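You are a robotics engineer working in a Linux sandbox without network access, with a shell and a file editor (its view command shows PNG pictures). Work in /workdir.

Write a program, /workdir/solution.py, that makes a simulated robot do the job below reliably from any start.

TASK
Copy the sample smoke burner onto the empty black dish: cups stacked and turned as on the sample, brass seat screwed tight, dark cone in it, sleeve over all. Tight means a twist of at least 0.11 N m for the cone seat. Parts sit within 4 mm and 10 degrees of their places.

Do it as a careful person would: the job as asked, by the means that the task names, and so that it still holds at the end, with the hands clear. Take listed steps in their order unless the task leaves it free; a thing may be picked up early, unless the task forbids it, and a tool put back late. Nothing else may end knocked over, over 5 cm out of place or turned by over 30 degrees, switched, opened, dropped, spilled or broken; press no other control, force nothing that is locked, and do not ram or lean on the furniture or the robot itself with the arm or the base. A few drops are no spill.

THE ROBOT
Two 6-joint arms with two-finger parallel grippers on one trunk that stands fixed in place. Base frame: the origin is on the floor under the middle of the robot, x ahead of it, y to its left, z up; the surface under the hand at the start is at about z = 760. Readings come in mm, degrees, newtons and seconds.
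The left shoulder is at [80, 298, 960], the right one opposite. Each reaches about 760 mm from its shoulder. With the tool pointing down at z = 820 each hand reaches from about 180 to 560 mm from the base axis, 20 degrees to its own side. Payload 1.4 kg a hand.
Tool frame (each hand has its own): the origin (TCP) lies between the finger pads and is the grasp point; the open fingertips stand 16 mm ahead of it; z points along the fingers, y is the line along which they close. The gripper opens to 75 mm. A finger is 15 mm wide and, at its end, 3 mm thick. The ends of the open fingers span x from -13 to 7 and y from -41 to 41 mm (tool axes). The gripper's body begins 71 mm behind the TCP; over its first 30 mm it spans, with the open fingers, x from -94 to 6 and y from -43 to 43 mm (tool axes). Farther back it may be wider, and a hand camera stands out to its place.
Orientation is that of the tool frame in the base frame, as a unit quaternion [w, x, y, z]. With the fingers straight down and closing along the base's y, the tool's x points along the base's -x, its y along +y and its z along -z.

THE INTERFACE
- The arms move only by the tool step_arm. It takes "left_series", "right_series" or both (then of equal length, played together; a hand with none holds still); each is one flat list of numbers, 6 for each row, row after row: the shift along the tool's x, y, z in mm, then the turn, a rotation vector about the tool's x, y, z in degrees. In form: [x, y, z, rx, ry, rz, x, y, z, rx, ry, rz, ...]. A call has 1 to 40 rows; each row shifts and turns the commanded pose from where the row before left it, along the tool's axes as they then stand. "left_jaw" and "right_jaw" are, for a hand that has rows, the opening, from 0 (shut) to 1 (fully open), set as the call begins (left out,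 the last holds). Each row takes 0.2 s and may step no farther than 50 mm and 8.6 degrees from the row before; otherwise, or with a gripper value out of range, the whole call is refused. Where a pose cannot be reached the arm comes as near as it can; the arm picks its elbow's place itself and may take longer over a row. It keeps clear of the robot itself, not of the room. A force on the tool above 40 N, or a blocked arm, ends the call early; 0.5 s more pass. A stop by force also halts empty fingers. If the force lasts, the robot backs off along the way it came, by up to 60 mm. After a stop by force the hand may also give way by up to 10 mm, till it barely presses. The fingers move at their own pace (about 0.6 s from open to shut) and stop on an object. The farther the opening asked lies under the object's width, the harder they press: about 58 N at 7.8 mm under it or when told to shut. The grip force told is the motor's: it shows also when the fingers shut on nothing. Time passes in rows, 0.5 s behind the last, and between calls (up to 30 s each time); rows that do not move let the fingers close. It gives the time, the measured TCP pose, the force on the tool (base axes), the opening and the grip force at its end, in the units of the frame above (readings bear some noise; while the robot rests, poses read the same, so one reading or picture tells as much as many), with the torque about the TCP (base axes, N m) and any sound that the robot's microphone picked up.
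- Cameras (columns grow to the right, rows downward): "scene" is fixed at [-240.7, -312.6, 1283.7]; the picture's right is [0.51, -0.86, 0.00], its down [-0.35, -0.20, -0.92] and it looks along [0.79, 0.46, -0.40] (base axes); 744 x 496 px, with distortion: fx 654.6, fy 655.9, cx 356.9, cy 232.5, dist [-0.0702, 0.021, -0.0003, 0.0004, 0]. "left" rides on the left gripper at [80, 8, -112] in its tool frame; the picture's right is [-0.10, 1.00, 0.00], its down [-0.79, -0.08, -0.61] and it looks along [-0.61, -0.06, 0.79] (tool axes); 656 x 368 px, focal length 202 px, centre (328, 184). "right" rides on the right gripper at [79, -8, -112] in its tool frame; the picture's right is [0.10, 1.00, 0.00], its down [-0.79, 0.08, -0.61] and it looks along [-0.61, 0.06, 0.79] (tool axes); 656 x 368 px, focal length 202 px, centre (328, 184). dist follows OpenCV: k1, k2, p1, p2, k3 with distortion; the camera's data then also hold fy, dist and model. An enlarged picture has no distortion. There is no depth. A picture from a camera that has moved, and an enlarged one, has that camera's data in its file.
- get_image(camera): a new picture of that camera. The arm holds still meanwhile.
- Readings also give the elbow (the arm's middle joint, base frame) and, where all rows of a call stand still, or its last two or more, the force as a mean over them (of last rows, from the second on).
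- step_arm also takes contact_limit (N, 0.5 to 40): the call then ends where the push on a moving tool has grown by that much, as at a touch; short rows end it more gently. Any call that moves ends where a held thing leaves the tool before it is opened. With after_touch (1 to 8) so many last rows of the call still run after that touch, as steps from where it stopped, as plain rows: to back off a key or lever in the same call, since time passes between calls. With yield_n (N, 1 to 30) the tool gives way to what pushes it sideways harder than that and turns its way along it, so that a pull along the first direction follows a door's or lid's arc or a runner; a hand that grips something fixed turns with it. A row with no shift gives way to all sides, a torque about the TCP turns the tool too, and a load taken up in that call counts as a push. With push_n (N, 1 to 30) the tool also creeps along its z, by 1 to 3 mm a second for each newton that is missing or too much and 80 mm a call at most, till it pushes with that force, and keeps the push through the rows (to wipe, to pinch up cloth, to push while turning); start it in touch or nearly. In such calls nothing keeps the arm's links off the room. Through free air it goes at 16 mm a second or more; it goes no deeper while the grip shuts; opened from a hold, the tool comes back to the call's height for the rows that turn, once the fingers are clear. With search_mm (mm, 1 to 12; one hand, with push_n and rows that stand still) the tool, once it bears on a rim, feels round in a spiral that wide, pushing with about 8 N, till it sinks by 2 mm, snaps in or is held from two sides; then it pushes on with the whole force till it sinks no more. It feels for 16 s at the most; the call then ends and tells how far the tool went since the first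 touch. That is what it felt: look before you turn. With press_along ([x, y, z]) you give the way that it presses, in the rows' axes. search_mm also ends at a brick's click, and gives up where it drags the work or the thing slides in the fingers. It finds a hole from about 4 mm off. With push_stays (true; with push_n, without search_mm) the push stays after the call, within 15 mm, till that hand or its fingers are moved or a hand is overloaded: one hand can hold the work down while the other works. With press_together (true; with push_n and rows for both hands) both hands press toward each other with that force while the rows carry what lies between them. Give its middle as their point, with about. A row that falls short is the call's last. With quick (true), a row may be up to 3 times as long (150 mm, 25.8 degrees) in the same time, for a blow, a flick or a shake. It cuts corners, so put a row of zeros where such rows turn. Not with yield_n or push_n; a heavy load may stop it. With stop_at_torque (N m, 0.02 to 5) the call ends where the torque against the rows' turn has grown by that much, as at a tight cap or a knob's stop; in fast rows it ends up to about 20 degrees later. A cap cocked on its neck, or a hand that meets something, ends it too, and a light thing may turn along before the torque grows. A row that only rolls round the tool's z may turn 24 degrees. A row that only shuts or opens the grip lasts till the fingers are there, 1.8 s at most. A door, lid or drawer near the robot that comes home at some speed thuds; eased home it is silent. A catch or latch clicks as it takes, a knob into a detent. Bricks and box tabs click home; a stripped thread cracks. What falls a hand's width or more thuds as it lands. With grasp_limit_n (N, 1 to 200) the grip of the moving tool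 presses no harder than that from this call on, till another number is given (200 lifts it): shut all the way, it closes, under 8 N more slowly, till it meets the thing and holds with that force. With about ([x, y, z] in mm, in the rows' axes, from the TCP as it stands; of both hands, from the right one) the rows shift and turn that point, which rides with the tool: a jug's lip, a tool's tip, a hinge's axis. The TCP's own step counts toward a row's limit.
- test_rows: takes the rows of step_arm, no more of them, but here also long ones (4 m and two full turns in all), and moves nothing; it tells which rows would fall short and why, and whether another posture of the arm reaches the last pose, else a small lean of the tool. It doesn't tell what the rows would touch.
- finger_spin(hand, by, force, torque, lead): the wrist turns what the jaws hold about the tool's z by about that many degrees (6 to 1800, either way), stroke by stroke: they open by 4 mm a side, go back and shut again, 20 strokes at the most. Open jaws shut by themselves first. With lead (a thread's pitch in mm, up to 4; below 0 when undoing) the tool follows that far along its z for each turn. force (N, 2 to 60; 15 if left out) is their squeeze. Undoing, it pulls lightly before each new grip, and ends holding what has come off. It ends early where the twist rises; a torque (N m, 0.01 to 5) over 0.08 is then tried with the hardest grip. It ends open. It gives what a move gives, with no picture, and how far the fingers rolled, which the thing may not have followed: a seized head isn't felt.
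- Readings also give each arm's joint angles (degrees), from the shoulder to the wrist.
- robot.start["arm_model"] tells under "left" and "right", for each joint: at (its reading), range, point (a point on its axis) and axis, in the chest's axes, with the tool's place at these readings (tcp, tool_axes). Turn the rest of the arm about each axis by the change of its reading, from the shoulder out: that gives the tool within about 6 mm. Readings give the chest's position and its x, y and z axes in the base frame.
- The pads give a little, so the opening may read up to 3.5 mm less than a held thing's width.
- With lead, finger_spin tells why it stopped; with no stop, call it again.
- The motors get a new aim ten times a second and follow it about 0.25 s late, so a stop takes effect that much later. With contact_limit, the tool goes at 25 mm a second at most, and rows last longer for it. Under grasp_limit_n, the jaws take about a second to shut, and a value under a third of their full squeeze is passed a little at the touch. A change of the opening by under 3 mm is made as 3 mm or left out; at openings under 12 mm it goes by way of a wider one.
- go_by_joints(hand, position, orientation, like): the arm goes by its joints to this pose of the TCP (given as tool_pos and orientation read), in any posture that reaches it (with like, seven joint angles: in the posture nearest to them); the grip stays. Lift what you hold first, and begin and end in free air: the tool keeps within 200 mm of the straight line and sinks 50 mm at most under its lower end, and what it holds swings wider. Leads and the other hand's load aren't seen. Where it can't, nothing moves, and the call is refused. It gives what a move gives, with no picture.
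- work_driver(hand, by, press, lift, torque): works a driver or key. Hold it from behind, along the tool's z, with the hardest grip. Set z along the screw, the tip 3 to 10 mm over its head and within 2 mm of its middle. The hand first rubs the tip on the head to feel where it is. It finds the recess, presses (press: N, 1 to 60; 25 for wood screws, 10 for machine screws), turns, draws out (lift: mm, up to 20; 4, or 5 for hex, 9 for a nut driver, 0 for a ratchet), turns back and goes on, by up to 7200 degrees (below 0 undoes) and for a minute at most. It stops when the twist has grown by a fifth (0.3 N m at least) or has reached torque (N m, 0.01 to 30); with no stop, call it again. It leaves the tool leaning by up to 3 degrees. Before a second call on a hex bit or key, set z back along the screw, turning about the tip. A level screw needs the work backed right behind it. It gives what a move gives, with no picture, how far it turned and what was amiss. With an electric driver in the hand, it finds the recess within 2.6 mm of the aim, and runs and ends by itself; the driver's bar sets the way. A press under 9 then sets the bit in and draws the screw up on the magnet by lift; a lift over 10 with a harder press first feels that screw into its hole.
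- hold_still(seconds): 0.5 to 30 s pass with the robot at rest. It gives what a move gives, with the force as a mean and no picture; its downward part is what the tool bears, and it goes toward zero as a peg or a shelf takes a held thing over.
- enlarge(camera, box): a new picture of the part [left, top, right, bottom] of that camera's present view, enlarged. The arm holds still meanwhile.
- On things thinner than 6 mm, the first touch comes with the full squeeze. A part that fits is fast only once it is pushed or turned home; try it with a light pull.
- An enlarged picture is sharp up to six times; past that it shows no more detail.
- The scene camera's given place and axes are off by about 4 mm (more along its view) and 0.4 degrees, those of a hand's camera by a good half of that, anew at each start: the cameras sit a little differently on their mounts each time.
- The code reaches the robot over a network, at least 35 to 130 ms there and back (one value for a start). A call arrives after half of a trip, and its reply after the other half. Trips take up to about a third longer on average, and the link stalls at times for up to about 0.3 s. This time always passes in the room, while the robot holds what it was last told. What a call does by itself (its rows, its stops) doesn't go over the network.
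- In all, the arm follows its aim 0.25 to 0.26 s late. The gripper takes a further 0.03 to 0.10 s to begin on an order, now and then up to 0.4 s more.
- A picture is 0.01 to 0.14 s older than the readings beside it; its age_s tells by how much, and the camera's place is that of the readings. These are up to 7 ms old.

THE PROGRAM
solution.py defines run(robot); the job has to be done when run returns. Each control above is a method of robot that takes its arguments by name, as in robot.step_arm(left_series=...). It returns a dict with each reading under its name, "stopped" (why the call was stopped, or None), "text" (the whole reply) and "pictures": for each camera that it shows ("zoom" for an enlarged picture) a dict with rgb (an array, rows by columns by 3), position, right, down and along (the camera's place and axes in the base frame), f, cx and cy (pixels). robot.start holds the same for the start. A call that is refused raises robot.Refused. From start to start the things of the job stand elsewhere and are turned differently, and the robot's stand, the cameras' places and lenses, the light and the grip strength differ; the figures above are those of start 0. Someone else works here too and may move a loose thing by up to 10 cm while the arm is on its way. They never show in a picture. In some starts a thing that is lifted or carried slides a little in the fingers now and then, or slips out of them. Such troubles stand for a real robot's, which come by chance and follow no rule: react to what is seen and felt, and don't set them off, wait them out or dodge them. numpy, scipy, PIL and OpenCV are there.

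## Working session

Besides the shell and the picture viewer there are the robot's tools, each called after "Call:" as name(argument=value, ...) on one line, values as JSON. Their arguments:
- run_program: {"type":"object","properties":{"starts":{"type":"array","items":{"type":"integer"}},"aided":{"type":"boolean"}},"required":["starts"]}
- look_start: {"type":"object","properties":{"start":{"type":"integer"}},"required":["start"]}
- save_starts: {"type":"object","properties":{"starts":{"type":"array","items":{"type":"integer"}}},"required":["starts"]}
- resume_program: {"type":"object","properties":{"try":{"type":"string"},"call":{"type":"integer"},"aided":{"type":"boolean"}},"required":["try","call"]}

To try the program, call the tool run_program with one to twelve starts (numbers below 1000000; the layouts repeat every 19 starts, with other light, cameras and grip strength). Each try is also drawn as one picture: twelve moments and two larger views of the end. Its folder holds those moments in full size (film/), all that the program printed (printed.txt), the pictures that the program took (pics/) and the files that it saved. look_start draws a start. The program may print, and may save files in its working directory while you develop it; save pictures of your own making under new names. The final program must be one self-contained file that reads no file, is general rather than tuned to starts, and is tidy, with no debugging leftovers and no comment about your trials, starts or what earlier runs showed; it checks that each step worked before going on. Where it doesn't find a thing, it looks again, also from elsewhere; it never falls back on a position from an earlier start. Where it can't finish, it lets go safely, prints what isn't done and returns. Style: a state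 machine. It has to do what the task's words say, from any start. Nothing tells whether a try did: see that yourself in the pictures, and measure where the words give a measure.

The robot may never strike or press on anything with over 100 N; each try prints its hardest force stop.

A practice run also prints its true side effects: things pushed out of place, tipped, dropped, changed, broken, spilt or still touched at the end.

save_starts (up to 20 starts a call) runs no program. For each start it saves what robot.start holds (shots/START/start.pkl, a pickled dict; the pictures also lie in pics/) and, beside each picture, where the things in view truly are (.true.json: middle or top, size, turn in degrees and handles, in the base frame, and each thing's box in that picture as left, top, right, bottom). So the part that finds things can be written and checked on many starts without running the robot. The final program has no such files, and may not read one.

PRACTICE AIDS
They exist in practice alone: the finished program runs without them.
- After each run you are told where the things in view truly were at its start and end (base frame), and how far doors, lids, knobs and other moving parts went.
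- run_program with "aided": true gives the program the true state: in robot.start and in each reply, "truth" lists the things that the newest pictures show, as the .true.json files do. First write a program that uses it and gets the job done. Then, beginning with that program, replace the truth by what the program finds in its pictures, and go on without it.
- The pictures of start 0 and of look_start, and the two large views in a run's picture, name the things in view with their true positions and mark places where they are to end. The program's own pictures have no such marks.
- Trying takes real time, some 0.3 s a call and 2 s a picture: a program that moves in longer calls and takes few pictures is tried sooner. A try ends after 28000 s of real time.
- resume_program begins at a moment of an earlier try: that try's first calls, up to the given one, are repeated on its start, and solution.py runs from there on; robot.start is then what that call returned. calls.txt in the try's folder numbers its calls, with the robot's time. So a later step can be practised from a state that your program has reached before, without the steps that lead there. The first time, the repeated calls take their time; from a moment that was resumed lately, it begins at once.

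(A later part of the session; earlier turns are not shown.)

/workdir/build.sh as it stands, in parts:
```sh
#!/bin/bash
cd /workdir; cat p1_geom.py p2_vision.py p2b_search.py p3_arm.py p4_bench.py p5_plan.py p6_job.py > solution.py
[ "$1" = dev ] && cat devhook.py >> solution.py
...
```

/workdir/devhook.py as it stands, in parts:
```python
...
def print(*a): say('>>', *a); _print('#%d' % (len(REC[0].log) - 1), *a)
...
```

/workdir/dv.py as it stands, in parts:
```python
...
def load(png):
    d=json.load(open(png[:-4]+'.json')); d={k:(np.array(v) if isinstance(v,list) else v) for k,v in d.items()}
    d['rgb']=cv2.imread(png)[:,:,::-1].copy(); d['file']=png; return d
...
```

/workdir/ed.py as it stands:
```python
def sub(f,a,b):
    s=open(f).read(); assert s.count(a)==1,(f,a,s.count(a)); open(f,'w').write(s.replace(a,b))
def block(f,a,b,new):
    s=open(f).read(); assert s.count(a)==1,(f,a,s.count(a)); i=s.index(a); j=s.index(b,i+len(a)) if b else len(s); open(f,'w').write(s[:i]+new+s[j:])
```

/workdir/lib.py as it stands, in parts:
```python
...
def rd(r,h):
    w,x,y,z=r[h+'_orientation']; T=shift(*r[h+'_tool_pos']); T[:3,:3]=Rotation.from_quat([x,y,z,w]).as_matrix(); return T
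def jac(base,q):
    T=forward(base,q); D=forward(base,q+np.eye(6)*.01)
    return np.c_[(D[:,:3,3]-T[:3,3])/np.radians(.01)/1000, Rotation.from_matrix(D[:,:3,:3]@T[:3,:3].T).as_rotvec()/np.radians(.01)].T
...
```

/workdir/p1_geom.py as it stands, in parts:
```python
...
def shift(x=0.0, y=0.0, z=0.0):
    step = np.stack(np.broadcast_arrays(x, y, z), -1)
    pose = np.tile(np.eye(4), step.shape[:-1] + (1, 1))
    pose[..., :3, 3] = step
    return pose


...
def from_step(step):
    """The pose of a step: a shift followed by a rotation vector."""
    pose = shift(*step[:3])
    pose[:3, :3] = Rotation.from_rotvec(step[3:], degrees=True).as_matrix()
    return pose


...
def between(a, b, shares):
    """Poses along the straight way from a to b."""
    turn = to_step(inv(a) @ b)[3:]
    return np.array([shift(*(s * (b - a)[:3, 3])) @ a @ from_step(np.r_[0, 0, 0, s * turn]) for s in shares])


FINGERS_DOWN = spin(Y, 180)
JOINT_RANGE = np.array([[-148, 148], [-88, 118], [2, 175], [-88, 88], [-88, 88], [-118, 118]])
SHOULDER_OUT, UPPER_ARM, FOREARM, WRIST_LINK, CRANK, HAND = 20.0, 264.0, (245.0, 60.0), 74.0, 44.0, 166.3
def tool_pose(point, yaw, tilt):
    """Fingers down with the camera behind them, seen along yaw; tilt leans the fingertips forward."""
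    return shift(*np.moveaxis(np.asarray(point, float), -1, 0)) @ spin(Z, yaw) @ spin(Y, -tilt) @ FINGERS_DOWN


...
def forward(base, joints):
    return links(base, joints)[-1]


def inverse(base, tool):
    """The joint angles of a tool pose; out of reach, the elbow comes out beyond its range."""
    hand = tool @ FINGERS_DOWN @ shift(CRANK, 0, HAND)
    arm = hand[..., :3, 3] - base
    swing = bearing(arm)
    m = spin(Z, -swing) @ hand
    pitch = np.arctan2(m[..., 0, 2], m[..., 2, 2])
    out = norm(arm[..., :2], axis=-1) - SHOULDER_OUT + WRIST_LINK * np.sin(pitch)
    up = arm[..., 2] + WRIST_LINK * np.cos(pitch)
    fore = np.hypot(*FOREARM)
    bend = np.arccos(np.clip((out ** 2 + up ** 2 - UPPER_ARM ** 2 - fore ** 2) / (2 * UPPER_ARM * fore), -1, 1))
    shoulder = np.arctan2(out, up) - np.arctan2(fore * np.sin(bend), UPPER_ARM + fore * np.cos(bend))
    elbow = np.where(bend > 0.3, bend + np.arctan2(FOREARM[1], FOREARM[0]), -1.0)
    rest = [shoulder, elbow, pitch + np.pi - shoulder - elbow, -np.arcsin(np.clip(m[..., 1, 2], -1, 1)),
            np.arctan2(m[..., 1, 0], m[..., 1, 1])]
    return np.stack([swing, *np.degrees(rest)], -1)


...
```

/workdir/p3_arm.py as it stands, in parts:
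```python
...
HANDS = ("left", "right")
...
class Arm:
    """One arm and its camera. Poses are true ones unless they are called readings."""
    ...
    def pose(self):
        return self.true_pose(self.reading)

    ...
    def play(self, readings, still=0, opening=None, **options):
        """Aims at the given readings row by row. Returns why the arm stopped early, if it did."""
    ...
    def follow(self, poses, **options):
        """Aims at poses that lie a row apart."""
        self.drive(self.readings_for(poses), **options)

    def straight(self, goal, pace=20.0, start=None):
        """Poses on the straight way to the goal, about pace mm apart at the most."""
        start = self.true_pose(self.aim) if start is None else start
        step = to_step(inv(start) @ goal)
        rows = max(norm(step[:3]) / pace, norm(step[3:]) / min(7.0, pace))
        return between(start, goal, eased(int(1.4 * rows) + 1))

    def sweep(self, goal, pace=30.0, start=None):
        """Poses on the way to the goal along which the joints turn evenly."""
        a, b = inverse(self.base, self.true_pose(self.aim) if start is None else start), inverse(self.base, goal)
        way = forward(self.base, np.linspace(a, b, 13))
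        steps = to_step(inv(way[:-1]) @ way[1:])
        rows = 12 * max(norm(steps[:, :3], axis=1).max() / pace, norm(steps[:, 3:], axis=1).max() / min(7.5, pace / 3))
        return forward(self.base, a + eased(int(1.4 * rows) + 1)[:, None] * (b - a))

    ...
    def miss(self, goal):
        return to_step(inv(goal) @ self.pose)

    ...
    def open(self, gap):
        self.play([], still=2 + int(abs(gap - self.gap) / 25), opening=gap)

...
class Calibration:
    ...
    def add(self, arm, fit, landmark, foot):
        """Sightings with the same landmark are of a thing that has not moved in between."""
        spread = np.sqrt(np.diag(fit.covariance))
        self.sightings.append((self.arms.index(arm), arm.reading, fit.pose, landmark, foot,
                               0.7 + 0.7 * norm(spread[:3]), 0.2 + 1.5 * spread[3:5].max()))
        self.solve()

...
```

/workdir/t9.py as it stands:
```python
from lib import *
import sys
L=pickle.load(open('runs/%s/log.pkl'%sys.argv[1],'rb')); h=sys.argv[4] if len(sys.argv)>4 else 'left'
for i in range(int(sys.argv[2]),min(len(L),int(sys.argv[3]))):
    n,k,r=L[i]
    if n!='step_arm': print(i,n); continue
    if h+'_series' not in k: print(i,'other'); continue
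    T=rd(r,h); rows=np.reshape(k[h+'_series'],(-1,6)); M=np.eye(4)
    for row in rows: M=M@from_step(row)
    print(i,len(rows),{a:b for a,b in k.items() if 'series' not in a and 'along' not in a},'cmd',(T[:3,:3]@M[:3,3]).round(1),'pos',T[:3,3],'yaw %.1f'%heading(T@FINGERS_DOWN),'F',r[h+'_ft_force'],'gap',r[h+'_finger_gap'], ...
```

```bash
cd /workdir && sed -n '/#333 == screw/,/#529/p' runs/012_start0/trace.txt | grep  -e 'seat' -e tighten | cut -c1-100 | awk '{print $1,$6,$(NF-6),$(NF-5),$(NF-4)}' | tr '\n' ';'; python3 t9.py 012_start0 322 368 left | grep -v enlarge | cut -c1-170
```

```text
#335 0.87 [475.4 98.3 852.8];#345 0.92 [474.3 98.9 852.3];#353 0.91 [474.5 99.6 852.0];#363 0.86 [467.2 103.1 851.5];#374 0.91 [462.1 108.5 851.5];#384 0.89 [457.0 112.5 850.8];#394 0.88 [451.2 116.3 850.6];#405 0.87 [447.0 120.5 850.6];#416 0.86 [439.4 124.8 850.6];#427 0.86 [432.8 128.8 850.3];#438 0.86 [426.5 131.8 849.8];#448 0.86 [420.1 135.5 849.5];#459 0.86 [417.3 138.1 849.9];#469 0.87 [415.3 140.1 849.6];#480 0.86 [407.8 143.5 849.2];#491 0.83 [399.7 147.6 849.0];#501 0.81 [392.7 150.8 849.0];#511 0.80 [390.4 151.5 848.7];#517 turned tighten t 722;#526 seat: twist on the;#529 0.81 [390.9 150.8 849.3];322 3 {} cmd [-0.4 -0.3 -4.3] pos [482.1  87.2 888.7] yaw 8.4 F [1.6, -0.3, 0.0] gap 27.9 304.9 []
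323 3 {} cmd [ 0.1  0.4 -4.3] pos [482.5  87.  887.8] yaw 8.7 F [0.8, -0.5, -0.7] gap 27.9 306.1 []
324 2 {} cmd [-0.2  0.4 -2.4] pos [481.1  86.9 884.4] yaw 8.6 F [4.2, -2.1, 0.5] gap 27.9 307.1 []
325 3 {} cmd [ 0. -0. -5.] pos [482.4  88.1 880.8] yaw 8.8 F [-5.2, 2.2, -0.4] gap 27.9 308.3 []
326 19 {} cmd [ 5.1 -3.1  0.1] pos [485.1  91.6 880.5] yaw -71.6 F [-2.6, 1.5, 0.7] gap 27.9 312.7 []
329 6 {} cmd [ 0.1 -0.1 10.6] pos [481.   94.6 882.5] yaw -71.3 F [-4.8, 1.9, -3.6] gap 27.9 314.8 ['left_mean force', 'right_mean force']
332 5 {} cmd [ -0.1   0.1 -10. ] pos [481.3  94.5 882.1] yaw -71.3 F [-0.2, -0.1, 0.8] gap 27.9 316.7 []
333 2 {'left_jaw': 0.5866666666666667} cmd [0. 0. 0.] pos [484.1  93.  882.4] yaw -71.4 F [0.3, -0.2, 0.2] gap 43.9 317.9 ['left_mean force', 'right_mean force']
334 23 {} cmd [ 5.7 -4.1  1.7] pos [482.   87.3 882.9] yaw 28.8 F [2.8, -1.5, 1.0] gap 43.9 323.2 []
336 2 {} cmd [-4.4  4.4 -1.2] pos [476.1  90.2 879.3] yaw 28.7 F [1.4, 0.0, -0.2] gap 43.9 324.3 []
337 1 {} cmd [1.  1.7 2.2] pos [477.1  90.8 882.5] yaw 29.1 F [8.3, -3.5, 0.6] gap 43.9 325.1 []
338 1 {} cmd [ 0.1  1.1 -0.7] pos [477.1  92.3 881.2] yaw 29.3 F [6.1, -3.6, 0.0] gap 43.9 325.9 []
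339 1 {'grasp_limit_n': 20, 'left_jaw': 0.0} cmd [0. 0. 0.] pos [477.6  92.4 882.7] yaw 29.5 F [-1.4, 0.5, -1.0] gap 28.5 327.9 ['left_mean force', 'right_mean force']
340 2 {} cmd [0. 0. 0.] pos [477.6  92.4 882.6] yaw 29.5 F [-1.8, -0.1, -0.1] gap 28.5 328.9 ['left_mean force', 'right_mean force']
341 1 {} cmd [ 0. -0. -2.] pos [477.6  92.3 882.5] yaw 29.5 F [-0.1, -0.3, 0.5] gap 28.5 329.7 []
342 25 {} cmd [ 0.2 -3.1 -0. ] pos [479.3  94.9 881.8] yaw -90.3 F [-1.1, 0.5, 0.6] gap 28.5 335.3 ['left_mean force', 'right_mean force']
343 2 {'left_jaw': 0.5866666666666667} cmd [0. 0. 0.] pos [481.1  94.9 882.8] yaw -90.6 F [-1.4, 1.2, -0.2] gap 44.5 336.5 ['left_mean force', 'right_mean force']
344 26 {} cmd [ 6.7 -3.1  0.5] pos [475.5  90.7 881.9] yaw 28.7 F [0.8, -1.7, 0.2] gap 44.5 342.3 []
346 1 {} cmd [ 0.5  2.  -0.5] pos [475.6  92.6 881.6] yaw 29.3 F [-0.8, 0.6, -0.7] gap 44.5 343.3 []
347 1 {'grasp_limit_n': 20, 'left_jaw': 0.0} cmd [0. 0. 0.] pos [475.4  92.6 881.4] yaw 29.3 F [-3.1, 1.3, -0.2] gap 28.3 345.3 ['left_mean force', 'right_mean force']
348 2 {} cmd [0. 0. 0.] pos [475.4  92.6 881.4] yaw 29.3 F [-1.9, 0.6, -0.9] gap 28.3 346.3 ['left_mean force', 'right_mean force']
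349 1 {} cmd [ 0. -0. -2.] pos [475.6  92.9 881.5] yaw 29.3 F [0.6, -2.0, 0.1] gap 28.3 347.1 []
350 25 {} cmd [ 1.4 -4.6  0. ] pos [478.9  96.  881. ] yaw -90.5 F [0.2, -0.4, 1.3] gap 28.3 352.7 ['left_mean force', 'right_mean force']
351 2 {'left_jaw': 0.5866666666666667} cmd [0. 0. 0.] pos [479.5  95.7 882.4] yaw -90.5 F [-2.0, 1.4, -0.7] gap 44.4 353.9 ['left_mean force', 'right_mean force']
352 25 {} cmd [ 6.6 -1.8  2.3] pos [474.7  91.9 882.3] yaw 28.8 F [2.6, -1.3, 1.1] gap 44.4 359.5 []
354 1 {} cmd [ 1.6  1.5 -1.4] pos [476.4  93.9 881.7] yaw 29.3 F [6.3, -4.3, 0.6] gap 44.4 360.7 []
355 1 {} cmd [ 0.  -0.5 -0.8] pos [476.2  92.9 880.5] yaw 29.3 F [-1.5, 1.3, 1.3] gap 44.4 361.5 []
356 1 {'grasp_limit_n': 58, 'left_jaw': 0.0} cmd [0. 0. 0.] pos [476.7  93.1 880.6] yaw 29.1 F [1.3, -0.8, 1.6] gap 27.9 363.0 ['left_mean force', 'right_mean force']
357 2 {} cmd [0. 0. 0.] pos [476.7  93.1 880.6] yaw 29.1 F [1.6, -1.6, 2.4] gap 27.9 364.0 ['left_mean force', 'right_mean force']
358 5 {} cmd [  0.9  -0.4 -28.2] pos [476.3  92.2 878.8] yaw 29.4 F [3.9, -1.5, 11.9] gap 27.9 365.6 []
359 34 {'stop_at_torque': 0.12} cmd [ 0.6 -3.4  0. ] pos [479.   93.7 877.9] yaw -90.4 F [-1.4, 0.5, 8.8] gap 28.1 375.4 ['left_mean force', 'right_mean force']
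360 5 {} cmd [ 0.   0.4 28.2] pos [473.8  96.5 880.5] yaw -90.8 F [-6.9, 3.6, -2.8] gap 28.1 377.0 []
361 2 {'left_jaw': 0.5866666666666667} cmd [0. 0. 0.] pos [473.7  97.  880.6] yaw -90.7 F [-0.2, 0.7, -0.3] gap 43.9 378.7 ['left_mean force', 'right_mean force']
362 26 {} cmd [ 4.  -2.1  2.1] pos [474.4  91.4 881.5] yaw 28.6 F [-1.1, 0.9, -1.7] gap 43.9 384.5 []
364 2 {} cmd [-4.4  5.  -1.1] pos [469.1  96.7 877.3] yaw 29.2 F [8.0, -5.0, -0.3] gap 43.9 385.6 []
365 1 {} cmd [0.1 0.2 2.6] pos [469.3  96.4 878.8] yaw 29.2 F [7.7, -4.6, 0.0] gap 43.9 386.4 []
366 1 {} cmd [-0.1  0.4  1.2] pos [469.8  97.2 880.7] yaw 29.4 F [8.3, -5.1, -0.8] gap 43.9 387.4 []
367 1 {'grasp_limit_n': 58, 'left_jaw': 0.0} cmd [0. 0. 0.] pos [469.5  97.3 880.6] yaw 29.3 F [-0.4, -0.1, -0.5] gap 27.9 388.9 ['left_mean force', 'right_mean force']
```

```bash
cd /workdir && cat > t15.py <<'E'
from lib import *
import sys
def series(run,h):
    L=pickle.load(open('runs/%s/log.pkl'%run,'rb')); st=L[0][2]
    x,y,_=np.add(st["chest position"], st["arm_model"][h]["point"][0]); base=np.array([x,y,st["chest position"][2]+st["arm_model"][h]["point"][1][2]])
    aim=rd(st,h); out=[]
    for i,(n,k,r) in enumerate(L):
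        if n!='step_arm' or h+'_series' not in k: continue
        for row in np.reshape(k[h+'_series'],(-1,6)): aim=aim@from_step(row)
        T=rd(r,h)
        if r['stopped'] or any('out of reach' in x for x in r): aim=T; continue
        q=inverse(base,T); qa=inverse(base,aim); w=np.r_[r[h+'_ft_force'],r[h+'_torque']]
        out.append((i,q,qa-q,jac(base,q).T@w,w,(aim-T)[:3,3]))
    return base,out
if __name__=='__main__':
    base,out=series(sys.argv[1],sys.argv[2])
    for i,q,dq,tau,w,d in out:
        if int(sys.argv[3])<=i<int(sys.argv[4]): print(i,'dq',dq,'tau',tau,'d',d.round(1),'F',w[:3])
E
python3 t15.py 012_start0 left 333 384
```

```text
333 dq [ 0.32  0.29  0.   -1.23 -0.48 -0.2 ] tau [-0.04  0.   -0.04  0.03  0.05 -0.01] d [ 5.1 -0.8 -1.5] F [ 0.3 -0.2  0.2]
334 dq [ 0.11  0.13 -0.22 -0.18  0.09  0.22] tau [ 0.01 -0.67 -1.05 -0.76 -0.03  0.16] d [ 2.   0.2 -0.1] F [ 2.8 -1.5  1. ]
336 dq [ 0.35 -0.21 -0.14 -0.29  0.09  0.24] tau [ 0.26  0.   -0.27 -0.29  0.06  0.  ] d [3.4 1.7 2.3] F [ 1.4  0.  -0.2]
337 dq [ 0.49 -0.36  0.36 -0.71 -0.01  0.06] tau [ 0.22 -0.9  -2.47 -2.15  0.02  0.25] d [3.4 2.8 1.3] F [ 8.3 -3.5  0.6]
338 dq [ 0.45 -0.27  0.08 -0.5   0.01 -0.05] tau [-0.24 -0.49 -1.82 -1.66 -0.1   0.26] d [3.5 2.4 1.8] F [ 6.1 -3.6  0. ]
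339 dq [ 0.42 -0.03  0.01 -0.43 -0.05 -0.22] tau [-0.09  0.56  0.66  0.37 -0.02 -0.06] d [3.  2.3 0.3] F [-1.4  0.5 -1. ]
340 dq [ 0.42 -0.04 -0.01 -0.41 -0.05 -0.22] tau [-0.37  0.15  0.43  0.38 -0.12  0.01] d [3.  2.3 0.4] F [-1.8 -0.1 -0.1]
341 dq [ 0.43  0.01  0.35 -0.81 -0.05 -0.23] tau [-0.11 -0.21 -0.12  0.   -0.04  0.04] d [ 3.1  2.4 -1.5] F [-0.1 -0.3  0.5]
342 dq [ 0.12  0.25 -0.2  -0.47  0.65 -0.44] tau [ 0.01 -0.22  0.11  0.24  0.01  0.07] d [ 3.9  1.5 -0.9] F [-1.1  0.5  0.6]
343 dq [ 0.16  0.27 -0.03 -0.31  0.31 -0.25] tau [0.22 0.24 0.53 0.45 0.03 0.07] d [ 2.1  1.5 -1.9] F [-1.4  1.2 -0.2]
344 dq [ 0.3   0.46 -0.65  0.36 -0.14  0.16] tau [-0.57 -0.18 -0.42 -0.33 -0.17  0.04] d [ 1.7  1.3 -0.6] F [ 0.8 -1.7  0.2]
346 dq [ 0.25  0.28 -0.29 -0.07  0.06  0.02] tau [ 0.1   0.36  0.42  0.22  0.06 -0.02] d [ 2.1  1.4 -0.9] F [-0.8  0.6 -0.7]
347 dq [ 0.26  0.33 -0.41  0.01  0.06  0.  ] tau [-0.08  0.35  0.94  0.82  0.01 -0.1 ] d [ 2.3  1.4 -0.7] F [-3.1  1.3 -0.2]
348 dq [ 0.26  0.33 -0.41  0.01  0.06  0.  ] tau [-0.13  0.58  0.79  0.52  0.04 -0.07] d [ 2.3  1.4 -0.7] F [-1.9  0.6 -0.9]
349 dq [ 0.22  0.38 -0.02 -0.42  0.07  0.05] tau [-0.69 -0.07 -0.32 -0.26 -0.18  0.08] d [ 2.1  1.1 -2.8] F [ 0.6 -2.   0.1]
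350 dq [ 0.13  0.21  0.21 -0.5   0.35 -0.56] tau [-0.09 -0.59 -0.42 -0.08 -0.04  0.03] d [ 2.2  1.5 -2.4] F [ 0.2 -0.4  1.3]
351 dq [ 0.26  0.06  0.78 -0.9  -0.03 -0.68] tau [0.19 0.5  0.83 0.6  0.02 0.1 ] d [ 1.6  1.8 -3.8] F [-2.   1.4 -0.7]
352 dq [ 0.22  0.49 -0.5   0.18 -0.14  0.13] tau [ 0.   -0.68 -1.03 -0.69 -0.01  0.1 ] d [ 1.5  0.7 -1.5] F [ 2.6 -1.3  1.1]
354 dq [ 0.11  0.49 -0.32 -0.06 -0.04  0.08] tau [-0.47 -0.77 -2.09 -1.77 -0.2   0.31] d [ 1.3  0.2 -2.3] F [ 6.3 -4.3  0.6]
355 dq [ 0.14  0.37 -0.21 -0.16  0.03 -0.1 ] tau [ 0.21 -0.37  0.23  0.52  0.06 -0.11] d [ 1.5  0.7 -1.9] F [-1.5  1.3  1.3]
356 dq [ 0.13  0.17  0.17 -0.4  -0.04  0.05] tau [-0.07 -0.74 -0.73 -0.29 -0.03  0.03] d [ 1.   0.5 -2. ] F [ 1.3 -0.8  1.6]
357 dq [ 0.13  0.17  0.17 -0.4  -0.04  0.05] tau [-0.32 -1.13 -1.09 -0.44 -0.14  0.1 ] d [ 1.   0.5 -2. ] F [ 1.6 -1.6  2.4]
358 dq [ 0.24  2.59  1.98 -3.57 -0.05 -0.12] tau [ 0.2  -5.43 -4.07 -0.97  0.03  0.13] d [  1.9   1.2 -28.4] F [ 3.9 -1.5 11.9]
359 dq [-0.03  2.67  1.65 -2.95  0.79 -1.06] tau [-0.04 -3.63 -1.75  0.42 -0.2   0.16] d [  1.8   1.9 -27.7] F [-1.4  0.5  8.8]
360 dq [ 0.02  0.98 -1.2  -0.41  0.68 -0.24] tau [ 0.1   1.73  2.69  1.8  -0.01  0.29] d [ 6.5 -0.7 -2.1] F [-6.9  3.6 -2.8]
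361 dq [-0.07  1.01 -1.23 -0.45  0.79 -0.32] tau [ 0.23  0.17  0.21  0.12  0.08 -0.01] d [ 6.6 -1.2 -2.2] F [-0.2  0.7 -0.3]
362 dq [ 0.3   0.32 -0.32  0.06  0.11  0.27] tau [ 0.13  0.86  0.81  0.35  0.02 -0.06] d [ 2.   2.  -1.1] F [-1.1  0.9 -1.7]
364 dq [ 0.31 -0.21 -0.06 -0.31  0.08  0.  ] tau [-0.34 -0.62 -2.49 -2.28 -0.15  0.44] d [2.9 1.6 1.9] F [ 8.  -5.  -0.3]
365 dq [ 0.32 -0.52  0.22 -0.47  0.15 -0.14] tau [-0.29 -0.7  -2.44 -2.17 -0.16  0.37] d [2.8 2.1 3. ] F [ 7.7 -4.6  0. ]
366 dq [ 0.17 -0.36  0.08 -0.29  0.34 -0.23] tau [-0.32 -0.35 -2.39 -2.3  -0.15  0.45] d [2.2 1.7 2.4] F [ 8.3 -5.1 -0.8]
367 dq [ 0.33 -0.34  0.04 -0.33 -0.08 -0.26] tau [-0.11  0.16  0.13 -0.   -0.13  0.03] d [2.5 1.6 2.5] F [-0.4 -0.1 -0.5]
368 dq [ 0.33 -0.34  0.04 -0.33 -0.08 -0.26] tau [ 0.41 -0.2  -0.23 -0.2   0.09  0.02] d [2.5 1.6 2.5] F [0.6 0.7 0.1]
369 dq [ 0.26  1.66  2.45 -3.88  0.02 -0.01] tau [-0.29 -5.15 -3.86 -0.83 -0.07  0.16] d [  2.4   1.2 -22.9] F [ 3.  -2.3 11.6]
370 dq [ 0.02  2.26  1.17 -2.37  0.87 -1.35] tau [ 0.21 -2.39 -0.59  0.84 -0.08  0.15] d [  2.8   2.2 -22.1] F [-3.   2.   6.2]
371 dq [ 0.05 -0.17 -0.2  -0.87  0.27 -0.75] tau [-0.23  1.79  1.91  0.91 -0.17  0.2 ] d [ 5.5 -1.1  2.4] F [-3.9  1.2 -3.6]
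372 dq [-0.02 -0.05 -0.33 -0.44  0.33 -0.41] tau [-0.3   0.42 -0.13 -0.38 -0.16 -0.01] d [ 3.8 -0.8  2. ] F [ 1.2 -1.4 -1.2]
373 dq [ 0.14  0.04  0.35 -0.45 -0.07  0.08] tau [-0.12  0.36  0.78  0.61 -0.04 -0.14] d [ 0.6  0.7 -1.8] F [-2.3  1.  -0.4]
375 dq [ 0.21 -0.89  0.94 -0.93 -0.04 -0.05] tau [-0.15  0.55  0.76  0.47 -0.01 -0.1 ] d [1.2 1.1 2.6] F [-1.8  0.6 -0.9]
376 dq [ 0.3  -0.66  0.71 -0.73 -0.09 -0.13] tau [-0.25 -0.89 -2.89 -2.45 -0.17  0.39] d [1.4 1.7 1.9] F [ 8.9 -5.   0.3]
377 dq [ 0.18 -0.33  0.07 -0.17  0.01 -0.14] tau [ 0.39 -0.05 -0.59 -0.46  0.13  0.08] d [1.4 1.  2.2] F [ 2.8 -0.5  0.1]
378 dq [ 0.17 -0.32  0.05 -0.16  0.01 -0.13] tau [ 0.39 -0.22 -0.92 -0.71  0.17  0.05] d [1.4 0.9 2.2] F [ 3.7 -0.8  0.3]
379 dq [ 0.19  1.25  3.05 -4.31 -0.03 -0.12] tau [-0.12 -4.98 -3.97 -0.95  0.05  0.15] d [  1.2   1.1 -22.3] F [ 3.9 -2.3 11.4]
380 dq [-0.05  2.01  1.49 -2.57  1.09 -0.97] tau [-0.47 -2.53 -0.79  0.74 -0.35  0.21] d [  2.1   2.5 -21.4] F [-3.2  0.3  6.6]
381 dq [-0.11 -0.1  -0.34 -0.55  0.73 -0.35] tau [-0.08  1.56  2.26  1.36 -0.14  0.27] d [ 4.6 -0.6  2.4] F [-5.5  2.3 -2.8]
382 dq [-0.16  0.01 -0.53 -0.39  0.88 -0.48] tau [-0.28 -0.43 -0.32 -0.06 -0.09  0.  ] d [ 4.8 -0.6  2.4] F [ 0.  -0.7  1. ]
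383 dq [ 0.29 -0.1   0.68 -0.53 -0.13  0.3 ] tau [-0.25 -0.05  0.07  0.08 -0.11 -0.02] d [ 0.1  1.9 -2.2] F [-0.7 -0.2  0.1]
```

```bash
cd /workdir && sed -n '/== fetch/,/#275/p' runs/012_start1/trace.txt | grep -v -e leaf -e settled -e cand | cut -c1-125 | head -100
```

```text
#75 == fetch t 60
#75 grip green cup right tilt 36
#78 r green cup OK sup 0.87 n82 col 1.00 d [ 2.4  0.9 -1.1  0.1] at [ 415.1 -185.1  758.9] h 130 lean 0.6 
#80 r green cup OK sup 0.88 n82 col 0.94 d [ 0.0 -0.1 -1.1  0.2] at [ 415.9 -184.8  758.9] h 130 lean 0.8 
#83 r shut 20.9
#85 r green cup OK sup 1.00 n52 col 1.00 d [-0.5  0.7  0.1  0.7] at [ 414.2 -187.0  778.1] h 131 lean 1.6 held
#85 == stack_cup t 78
#88 r green cup OK sup 0.98 n52 col 0.46 d [-1.1  0.3 -0.5 -0.3] at [524.5  45.9 871.9] h -91 lean 1.9 held
#90 r dish OK sup 0.92 n184 col 0.41 d [-2.3  1.6  0.0  0.1] at [522.0  48.4 760.0] h -0 lean 1.0 
#97 r green cup OK sup 1.00 n52 col 0.53 d [-0.5  0.5 -0.7 -0.6] at [523.9  49.5 864.4] h -91 lean 0.2 held
#99 r dish OK sup 0.92 n157 col 0.37 d [-0.1  0.3 -0.4  0.7] at [524.0  48.4 759.6] h 1 lean 0.8 
#106 r green cup OK sup 1.00 n52 col 0.50 d [-1.4  0.0  0.3 -0.2] at [524.6  48.3 863.1] h -90 lean 0.4 held
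#108 r dish OK sup 0.90 n153 col 0.36 d [ 1.2 -0.9  0.0 -0.4] at [525.7  47.5 760.0] h 0 lean 0.8 
#111 r green cup OK sup 1.00 n52 col 0.53 d [-0.4  0.4 -0.5 -0.1] at [526.0  48.1 863.4] h -90 lean 0.2 held
#113 r dish OK sup 0.90 n156 col 0.30 d [ 0.5 -1.1  0.1  0.4] at [526.1  46.8 760.1] h 1 lean 0.7 
#120 r green cup OK sup 1.00 n52 col 0.53 d [-0.5 -0.5 -0.6 -0.0] at [526.5  46.4 861.0] h -90 lean 0.4 held
#122 r dish OK sup 0.87 n156 col 0.31 d [-1.4  1.9  0.3 -0.2] at [524.5  49.1 760.3] h 0 lean 0.6 
#128 sink False [-1.6  1.6 26.9  0.8  0.6  0.2] F [2.1 0.3 0.5]
#129 >> stack_cup: the green cup does not slide down the post
#129 == recover t 122
#132 r green cup OK sup 0.94 n52 col 0.53 d [-0.2 -0.3 -0.2  0.0] at [517.9  43.5 868.0] h -89 lean 2.4 held
#132 == stack_cup t 124
#133 r green cup OK sup 0.94 n52 col 0.53 d [-0.0 -0.0 -0.0  0.1] at [517.9  43.5 868.0] h -89 lean 2.4 held
#135 r dish OK sup 0.90 n145 col 0.32 d [-5.1 -4.7  0.2 -1.8] at [519.7  44.5 760.2] h -1 lean 0.7 
#138 r green cup OK sup 1.00 n52 col 0.53 d [-0.0  0.3 -0.4 -0.2] at [520.3  44.4 863.7] h -91 lean 0.1 held
#140 r dish OK sup 0.86 n160 col 0.33 d [-0.7  0.3  0.2  0.2] at [519.3  44.9 760.2] h -1 lean 0.6 
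#147 r green cup OK sup 1.00 n52 col 0.56 d [-0.2  0.1  0.2 -0.1] at [518.2  47.2 863.8] h -91 lean 0.2 held
#149 r dish OK sup 0.88 n156 col 0.38 d [-0.5  0.7  0.3 -0.1] at [519.4  46.0 760.3] h -1 lean 0.6 
#155 r green cup OK sup 0.98 n52 col 0.56 d [ 0.0 -0.1 -0.3  0.1] at [520.3  46.6 864.2] h -91 lean 0.0 held
#157 r dish OK sup 0.89 n158 col 0.41 d [ 1.0 -1.7  0.1 -0.2] at [521.0  44.6 760.1] h -1 lean 0.6 
#164 r green cup OK sup 1.00 n52 col 0.56 d [ 0.2 -0.2 -0.2  0.2] at [520.7  43.8 862.2] h -91 lean 0.3 held
#166 r dish OK sup 0.88 n149 col 0.36 d [ 0.5 -0.5  0.3  0.0] at [521.8  44.3 760.3] h -1 lean 0.4 
#171 sink False [-2.3  1.8 45.3  0.4  0.5  0.3] F [0.9 1.2 0.8]
#172 >> stack_cup: the green cup does not slide down the post
#172 == recover t 155
#175 r green cup OK sup 0.98 n52 col 0.53 d [ 0.2 -0.3 -0.1 -0.2] at [518.4  39.7 867.5] h -92 lean 1.7 held
#175 == stack_cup t 157
#176 r green cup OK sup 0.98 n52 col 0.56 d [ 0.0  0.0 -0.0 -0.0] at [518.4  39.7 867.5] h -92 lean 1.6 held
#178 r dish OK sup 0.89 n149 col 0.35 d [-2.3 -4.5  0.1 -1.8] at [519.7  40.2 760.1] h -3 lean 0.4 
#181 r green cup OK sup 1.00 n52 col 0.56 d [ 0.0 -0.0 -0.2  0.1] at [520.3  40.1 863.5] h -93 lean 0.3 held
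#183 r dish OK sup 0.92 n157 col 0.39 d [-0.6  1.0  0.4  0.4] at [519.4  41.5 760.4] h -3 lean 0.4 
#190 r green cup OK sup 1.00 n52 col 0.53 d [ 0.2 -0.1 -0.3 -0.0] at [519.4  41.9 864.1] h -93 lean 0.2 held
#192 r dish OK sup 0.91 n161 col 0.36 d [-0.5  0.6 -0.1 -0.5] at [519.3  42.5 759.9] h -3 lean 0.5 
#201 sink True [ 0.4 -0.1 -3.5 -0.3 -0.1  0.3] F [-2.5  0.2 -0.1]
#203 == check_cup t 185
#204 r dish OK sup 0.93 n185 col 0.70 d [-2.0 -2.5  0.4 -0.6] at [517.4  40.3 760.4] h -4 lean 0.5 
#205 r green cup OK sup 0.98 n45 col 0.79 d [ 0.1  0.1 -2.6  0.0] at [517.9  40.5 775.8] h -94 lean 0.7 
#205 == fetch t 185
#205 grip teal cup left tilt 20
#208 l teal cup OK sup 0.98 n82 col 0.55 d [ 0.2 -1.0 -0.8 -0.7] at [381.3 245.5 759.2] h 92 lean 0.3 
#211 l teal cup OK sup 0.98 n82 col 0.56 d [-0.4  0.1 -0.3 -0.5] at [382.3 245.3 759.7] h 91 lean 0.4 
#216 l shut 21.2
#218 l teal cup OK sup 1.00 n52 col 0.50 d [ 0.1 -0.1 -0.4 -0.3] at [381.0 245.0 780.7] h 91 lean 0.8 held
#218 == stack_cup t 208
#220 l teal cup OK sup 0.98 n52 col 0.48 d [-0.0  0.1 -0.6  0.1] at [519.4  39.6 877.3] h 176 lean 0.1 held
#222 l dish OK sup 0.96 n121 col 0.05 d [-3.6 -4.6  2.3  2.6] at [514.5  35.6 762.3] h -1 lean 0.5 
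#226 l teal cup OK sup 1.00 n52 col 0.49 d [-0.4  0.1  0.8 -0.2] at [517.5  39.1 866.2] h 178 lean 0.5 held
#228 l dish OK sup 0.98 n120 col 0.00 d [ 0.3  0.1  1.6 30.5] at [517.4  39.4 761.6] h 29 lean 0.5 
#231 !! ['left hand out of reach, approached as far as the arm can: row 2 (row 2: joint 4 at its end (1 is at the shoulder); 
#231 >> stack_cup: the left arm stopped early (out of reach)
#231 == recover t 235
#233 l teal cup OK sup 1.00 n52 col 0.55 d [ 0.1 -0.1 -0.0  0.0] at [ 307.6  171.5 1029.8] h -152 lean 0.3 held
#234 == set_aside t 237
#234 spot [382.9 245.3 760.0] 160.0
#236 l teal cup OK sup 0.98 n52 col 0.38 d [-0.1 -0.0  0.0  0.1] at [384.6 244.1 780.6] h 160 lean 0.6 held
#240 == fetch t 251
#240 grip teal cup left tilt 20
#242 l teal cup OK sup 0.96 n82 col 0.60 d [-1.5 -0.8 -1.0  0.5] at [385.3 245.6 759.0] h 160 lean 0.4 
#245 l teal cup OK sup 0.94 n82 col 0.60 d [-0.1  1.3 -1.0 -0.1] at [384.8 244.4 759.0] h 160 lean 0.5 
#248 l shut 20.9
#250 l teal cup OK sup 1.00 n53 col 0.50 d [-0.5  0.1 -0.1 -0.2] at [382.5 244.7 780.3] h 160 lean 0.4 held
#250 == stack_cup t 263
#252 l teal cup OK sup 0.98 n52 col 0.65 d [-0.0 -0.3  0.2  0.2] at [520.7  46.2 880.8] h -151 lean 0.2 held
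#254 l dish OK sup 0.96 n249 col 0.20 d [ 0.8 -1.3  1.0 57.7] at [521.0  41.9 761.0] h 86 lean 0.2 
#261 l teal cup OK sup 1.00 n52 col 0.51 d [-0.1 -0.1 -0.2 -0.1] at [522.5  44.7 860.3] h 176 lean 0.6 held
#263 l dish OK sup 0.97 n220 col 0.59 d [ 1.4 -1.5  1.0  0.2] at [524.9  42.6 761.0] h -4 lean 0.6 
#268 !! [] stopped in row 12 (left hand): the force on the tool passed its limit at 44 N (the readings are from after the sto
#268 >> stack_cup: the left arm stopped early (stopped in row 12 (left hand): the force on the tool passed its limit at 44 N 
#268 == recover t 290
#270 l teal cup NO sup 0.26 n53 col 0.73 d [3.6 2.2 0.6 0.4] at [504.1  49.0 802.6] h 179 lean 18.6 held
#271 l teal cup NO sup 0.38 n50 col 0.42 d [13.7  3.1 -5.8  0.0] at [495.9  46.7 794.0] h 179 lean 20.3 held
#272 == search t 292
#275 l teal cup NO sup 0.27 n82 col 0.83 d [ 1.6  1.0  0.5 42.4] at [466.3 -31.0 760.5] h -139 lean 0.1 
```

```bash
cd /workdir && python3 t15.py 012_start1 right 91 130 | cut -c1-150; python3 t9.py 012_start1 255 270 left | grep -v enlarge | cut -c1-130;  python3 t15.py 012_start1 left 255 270 | cut -c1-150
```

```text
91 dq [ 0.15  0.14 -0.12 -0.06 -0.2   0.01] tau [ 0.09  1.54  3.38  3.11  0.12 -0.27] d [-0.1  1.1 -0.5] F [-10.9  -8.   -1.5]
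92 dq [ 0.17  0.51 -0.49  0.33  0.01  0.05] tau [ 0.54  1.42  1.13  0.51  0.08 -0.07] d [-1.   1.4 -2.6] F [-1.8 -0.1 -2.5]
93 dq [ 0.    0.39 -0.51  0.33  0.17  0.15] tau [-0.35 -1.44 -2.42 -2.04 -0.07  0.19] d [-0.1  0.5 -1.2] F [7.4 4.7 1.8]
94 dq [-0.01  0.45 -0.85  0.53  0.24  0.08] tau [ 0.3  -1.06 -1.28 -0.91  0.1   0.03] d [ 0.2  0.8 -0. ] F [2.6 2.6 1.6]
95 dq [ 0.08  0.43 -0.85  0.41  0.38 -0.06] tau [ 0.15 -1.11 -2.12 -1.91  0.02  0.12] d [-0.3  2.2  0.3] F [6.2 5.  1.1]
96 dq [-0.09  0.29 -0.36 -0.02  0.49 -0.09] tau [-0.6  -1.17 -1.83 -1.51 -0.14  0.14] d [ 0.6  1.1 -0.5] F [5.6 2.9 1.5]
100 dq [-0.2   0.08 -0.34  0.04  0.33  0.02] tau [ 0.29  1.79  3.29  2.9   0.05 -0.27] d [ 1.5 -0.3  1.3] F [-10.3  -7.   -2. ]
101 dq [-0.15  0.07 -0.12 -0.08  0.18  0.04] tau [ 0.32  1.43  1.76  1.29  0.08 -0.11] d [ 1.1 -0.4  0.2] F [-4.4 -2.6 -2.1]
102 dq [-0.11  0.03  0.07 -0.14  0.03  0.07] tau [ 0.1  -1.01 -0.92 -0.51  0.03 -0.03] d [ 0.9 -0.7 -0.5] F [1.3 1.3 1.7]
103 dq [-0.13  0.16 -0.79  0.31 -0.14  0.07] tau [ 0.44  0.15 -0.3  -0.44  0.13 -0.04] d [ 2.4 -0.4  2.7] F [ 1.3  2.  -0.5]
104 dq [-0.08 -0.03 -0.06 -0.14 -0.32 -0.  ] tau [ 0.17  1.39  1.85  1.42  0.08 -0.14] d [ 1.7 -0.9  0.8] F [-4.8 -3.2 -2. ]
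105 dq [-0.05 -0.08 -0.14 -0.22  0.01  0.1 ] tau [ 0.55  2.03  3.44  2.96  0.12 -0.27] d [1.6 0.4 2. ] F [-10.6  -6.6  -2.4]
109 dq [-0.32 -0.01 -0.05 -0.25  0.41  0.18] tau [ 0.4  -0.39 -0.86 -0.82  0.09 -0.02] d [ 2.3 -1.1  0.9] F [2.3 2.7 0.3]
110 dq [-0.39  0.05 -0.21 -0.16  0.65  0.13] tau [-0.   -0.63 -0.83 -0.63 -0.01  0.04] d [ 2.3 -0.9  1.1] F [2.  1.5 0.9]
114 dq [-0.44 -0.02 -0.34  0.16  0.63  0.52] tau [-0.35  0.82  0.93  0.65 -0.13 -0.03] d [ 2.4 -2.   2.1] F [-1.6 -1.9 -1.2]
115 dq [-0.31  0.09 -0.26  0.03  0.35  0.33] tau [-0.03  0.76  0.96  0.73  0.02 -0.1 ] d [ 2.1 -1.4  0.8] F [-2.3 -1.7 -1.1]
116 dq [-0.12  0.1   0.1  -0.16  0.08  0.21] tau [ 0.23  0.52  0.59  0.41  0.06 -0.05] d [ 0.8 -0.7 -1.3] F [-1.5 -0.6 -0.8]
117 dq [-0.11  0.03 -0.15 -0.17  0.08  0.11] tau [ 0.07  0.86  2.09  2.02  0.1  -0.21] d [ 1.6 -0.1  0.9] F [-7.3 -5.2 -0.7]
118 dq [ 0.   -0.23 -0.19  0.25 -0.23 -0.08] tau [-0.19 -0.45 -0.72 -0.6  -0.03  0.04] d [ 0.3 -0.5  2.9] F [2.3 1.3 0.6]
119 dq [ 0.04 -0.35 -0.4   0.48  0.18 -0.02] tau [-0.37 -1.11 -2.41 -2.27 -0.09  0.21] d [-0.6  0.7  5.1] F [8.4 5.3 1. ]
123 dq [ 0.11 -0.47  0.53 -0.6   0.27 -0.12] tau [ 0.41 -0.54 -0.85 -0.69  0.14 -0.01] d [-0.5  2.   2.4] F [2.  2.4 0.7]
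124 dq [ 0.02 -0.43  0.93 -0.92  0.35 -0.04] tau [-0.2   0.07  0.07  0.05 -0.04  0.02] d [-0.3  1.3  0.2] F [ 0.1 -0.4 -0.1]
125 dq [-0.   -0.37  0.86 -0.62  0.43 -0.04] tau [ 0.39 -0.09 -0.37 -0.38  0.07  0.05] d [-1.2  0.7 -0.5] F [1.1 1.6 0. ]
126 dq [ 0.05 -0.16  0.85 -0.01  0.32 -0.06] tau [-0.32 -0.85 -0.83 -0.48 -0.09  0.02] d [-3.6 -0.7 -3.5] F [1.6 0.6 1.3]
127 dq [-0.    0.14  0.64  0.72  0.21 -0.14] tau [ 0.18 -0.52 -0.67 -0.44  0.07  0.02] d [-5.4 -2.9 -6.2] F [1.4 1.4 0.7]
128 dq [-0.02  0.83 -0.14  1.74  0.1  -0.24] tau [-0.64 -0.45 -0.62 -0.41 -0.22  0.04] d [-6.8 -4.4 -9.9] F [2.1 0.3 0.5]
129 dq [ 0.16 -0.48  0.28 -0.52  0.05 -0.36] tau [ 0.14  1.13  0.92  0.45  0.03 -0.02] d [-0.   2.4  3.7] F [-1.3 -0.7 -2. ]
255 9 {} cmd [ -0.3  -2.5 -15.9] pos [515.3  35.4 897.8] yaw -63.2 F [9.8, -4.7, 1.7] gap 20.9 270.9 []
256 1 {} cmd [0.7 1.9 1.1] pos [515.5  36.2 900. ] yaw -63.7 F [9.4, -4.8, 1.6] gap 20.9 271.9 []
257 1 {} cmd [ 0.6  1.1 -0.8] pos [516.7  38.4 898.9] yaw -63.6 F [-4.3, 1.4, -1.9] gap 20.9 272.8 []
258 1 {} cmd [-0.5 -0.9  0.1] pos [516.2  38.  897.5] yaw -63.6 F [2.3, 0.0, 0.3] gap 20.9 273.6 []
259 1 {} cmd [-0.1 -0.5  1.4] pos [517.   37.3 901.8] yaw -63.7 F [-3.3, 0.5, -0.9] gap 20.9 274.4 []
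260 1 {} cmd [-0.9  0.2 -2.5] pos [515.3  37.7 894.7] yaw -63.6 F [2.9, -1.4, -0.1] gap 20.9 275.2 []
264 2 {} cmd [ 1.9 -1.9  4.8] pos [517.   35.6 901.8] yaw -63.9 F [2.9, -2.2, -0.3] gap 20.9 276.8 []
265 1 {} cmd [ 0.2  0.4 -2.2] pos [517.5  35.8 902.1] yaw -63.4 F [-2.4, 1.3, -0.6] gap 20.9 277.6 []
266 1 {} cmd [-0.3  0.3 -2.4] pos [518.6  35.7 900.3] yaw -63.6 F [-6.1, 2.9, -1.5] gap 20.9 278.4 []
267 40 {} cmd [ -43.9   20.9 -151.2] pos [494.4  48.1 829.5] yaw -66.5 F [0.9, 1.0, 19.4] gap 21.2 287.0 []
268 40 {} cmd [ -34.4    5.6 -159. ] pos [495.   48.7 832.2] yaw -66.7 F [-1.0, 2.3, 2.6] gap 21.2 289.9 ['stops so far', 'stopped
269 2 {} cmd [0. 0. 0.] pos [495.3  48.9 832.3] yaw -66.8 F [-3.0, 3.3, 3.7] gap 21.2 290.9 ['left_mean force', 'right_mean force'
255 dq [-0.07  1.12 -1.75  1.25 -0.3  -0.43] tau [ 0.56 -1.45 -2.56 -2.6   0.23 -0.19] d [-0.9 -1.  -2. ] F [ 9.8 -4.7  1.7]
256 dq [ 0.08  1.09 -1.45  1.03 -0.38 -0.51] tau [ 0.31 -1.38 -2.46 -2.54  0.08 -0.24] d [-0.4  0.1 -3.1] F [ 9.4 -4.8  1.6]
257 dq [-0.07  0.81 -0.96  0.7  -0.33 -0.42] tau [-0.47  1.23  1.4   1.13 -0.12  0.16] d [-1.  -1.  -2.8] F [-4.3  1.4 -1.9]
258 dq [-0.11  0.57 -0.84  0.61 -0.32 -0.41] tau [ 0.63 -0.26 -0.46 -0.48  0.21 -0.06] d [-1.  -1.4 -1.2] F [2.3 0.  0.3]
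259 dq [-0.11 -0.15  1.21 -0.66 -0.41 -0.4 ] tau [-0.62  0.61  0.83  0.76 -0.15  0.12] d [-1.8 -1.2 -4.1] F [-3.3  0.5 -0.9]
260 dq [-0.08 -0.83  1.53 -0.96 -0.42 -0.42] tau [ 0.13 -0.18 -0.63 -0.8   0.06 -0.09] d [-1.  -1.4  0.5] F [ 2.9 -1.4 -0.1]
264 dq [-0.12 -0.02  0.46 -0.36 -0.1   0.  ] tau [-0.28 -0.03 -0.59 -0.84 -0.08 -0.11] d [-0.7 -1.2 -1.8] F [ 2.9 -2.2 -0.3]
265 dq [-0.2   0.23  0.5  -0.36  0.17 -0.02] tau [-0.07  0.42  0.65  0.64 -0.04  0.04] d [-1.  -1.  -4.3] F [-2.4  1.3 -0.6]
266 dq [ -0.21  -0.91  90.87 -89.64   0.09   0.11] tau [-0.18 -0.6  -0.08  1.66 -0.14  0.18] d [-2.4 -0.6 -4.9] F [-6.1  2.9 -1.5]
267 dq [-0.54  5.88  4.49  2.36  1.33 -0.02] tau [ 0.49 -8.81 -5.6  -1.11 -0.34 -0.01] d [-48.5  26.4 -71. ] F [ 0.9  1.  19.4]
269 dq [ 0.   -0.08  0.24 -0.3  -0.09  0.15] tau [ 0.52 -0.96  0.51  0.8  -0.19  0.14] d [-0.3 -0.2 -0.1] F [-3.   3.3  3.7]
```

```bash
cd /workdir && python3 - <<'E'
from ed import *
sub('p1_geom.py','''    bend = np.arccos(np.clip((out ** 2 + up ** 2 - UPPER_ARM ** 2 - fore ** 2) / (2 * UPPER_ARM * fore), -1, 1))
''','''    bend = np.arccos(np.clip((out ** 2 + up ** 2 - UPPER_ARM ** 2 - fore ** 2) / (2 * UPPER_ARM * fore), -1, 1))
''')
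sub('p1_geom.py','elbow = np.where(bend > 0.3, bend + np.arctan2(FOREARM[1], FOREARM[0]), -1.0)','elbow = bend + np.arctan2(FOREARM[1], FOREARM[0])')
sub('p1_geom.py','[2, 175]','[36, 175]')
sub('p1_geom.py','out of reach, the elbow comes out beyond its range.','out of reach, the elbow comes out straight, beyond its range.')
E
cat > e7.py <<'E'

def run(robot):
    np.set_printoptions(precision=1, suppress=True, linewidth=200, floatmode='fixed')
    arms = [Arm(robot, h) for h in HANDS]
    for arm in arms:
        x, y, z = arm.pose[:3, 3]
        if z < 980:
            arm.rise(950 - z, 20); arm.follow(arm.straight(tool_pose([min(x, 300), y, 990], 0, 10)))
        arm.follow(arm.sweep(tool_pose([270, 380 * arm.side, 1000], 10 * arm.side, 10)))
    for arm, poses in zip(arms, ([(440, 60, -30, 20), (490, 40, -63, 20), (380, 120, 10, 12)], [(480, 47, 40, 36), (440, 20, 20, 20)])):
        for x, y, yaw, tilt in poses:
            goal = tool_pose([x, y, 900], yaw, tilt)
            arm.follow(arm.sweep(shift(z=70) @ goal)); print(arm.hand, inverse(arm.base, goal))
            for rise, pace in ((12, 3), (6, 2)):
                off = np.zeros(6); out = []
                for k in range(5):
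                    low = forward(arm.base, inverse(arm.base, goal) + off); top = shift(z=rise) @ low
                    arm.play([*arm.straight(top, 10), *between(top, low, np.linspace(0, 1, int(rise / pace) + 1)[1:])], still=1)
                    off += (1 if k == 0 else 0.8) * (inverse(arm.base, goal) - inverse(arm.base, arm.reading))
                    out.append((arm.reading - goal)[:3, 3])
                print('  rise', rise, *out, 'ang', arm.miss(goal)[3:], 'off', off)
            out = []
            for k in range(1, 5):
                arm.play([shift(z=-3 * j) @ arm.aim for j in range(1, 5)], still=1); out.append((arm.reading - shift(z=-12 * k) @ goal)[:3, 3])
            print('  down', *out, 'ang', arm.miss(goal)[3:])
            out = []
            for k in range(3, -1, -1):
                arm.play([shift(z=3 * j) @ arm.aim for j in range(1, 5)], still=1); out.append((arm.reading - shift(z=-12 * k) @ goal)[:3, 3])
            print('  up  ', *out, 'ang', arm.miss(goal)[3:])
            arm.rise(70, 20)
        arm.follow(arm.sweep(tool_pose([270, 380 * arm.side, 1000], 10 * arm.side, 10)))
E
cat p1_geom.py p2_vision.py p2b_search.py p3_arm.py e7.py > solution.py
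```

```text
(no output)
```

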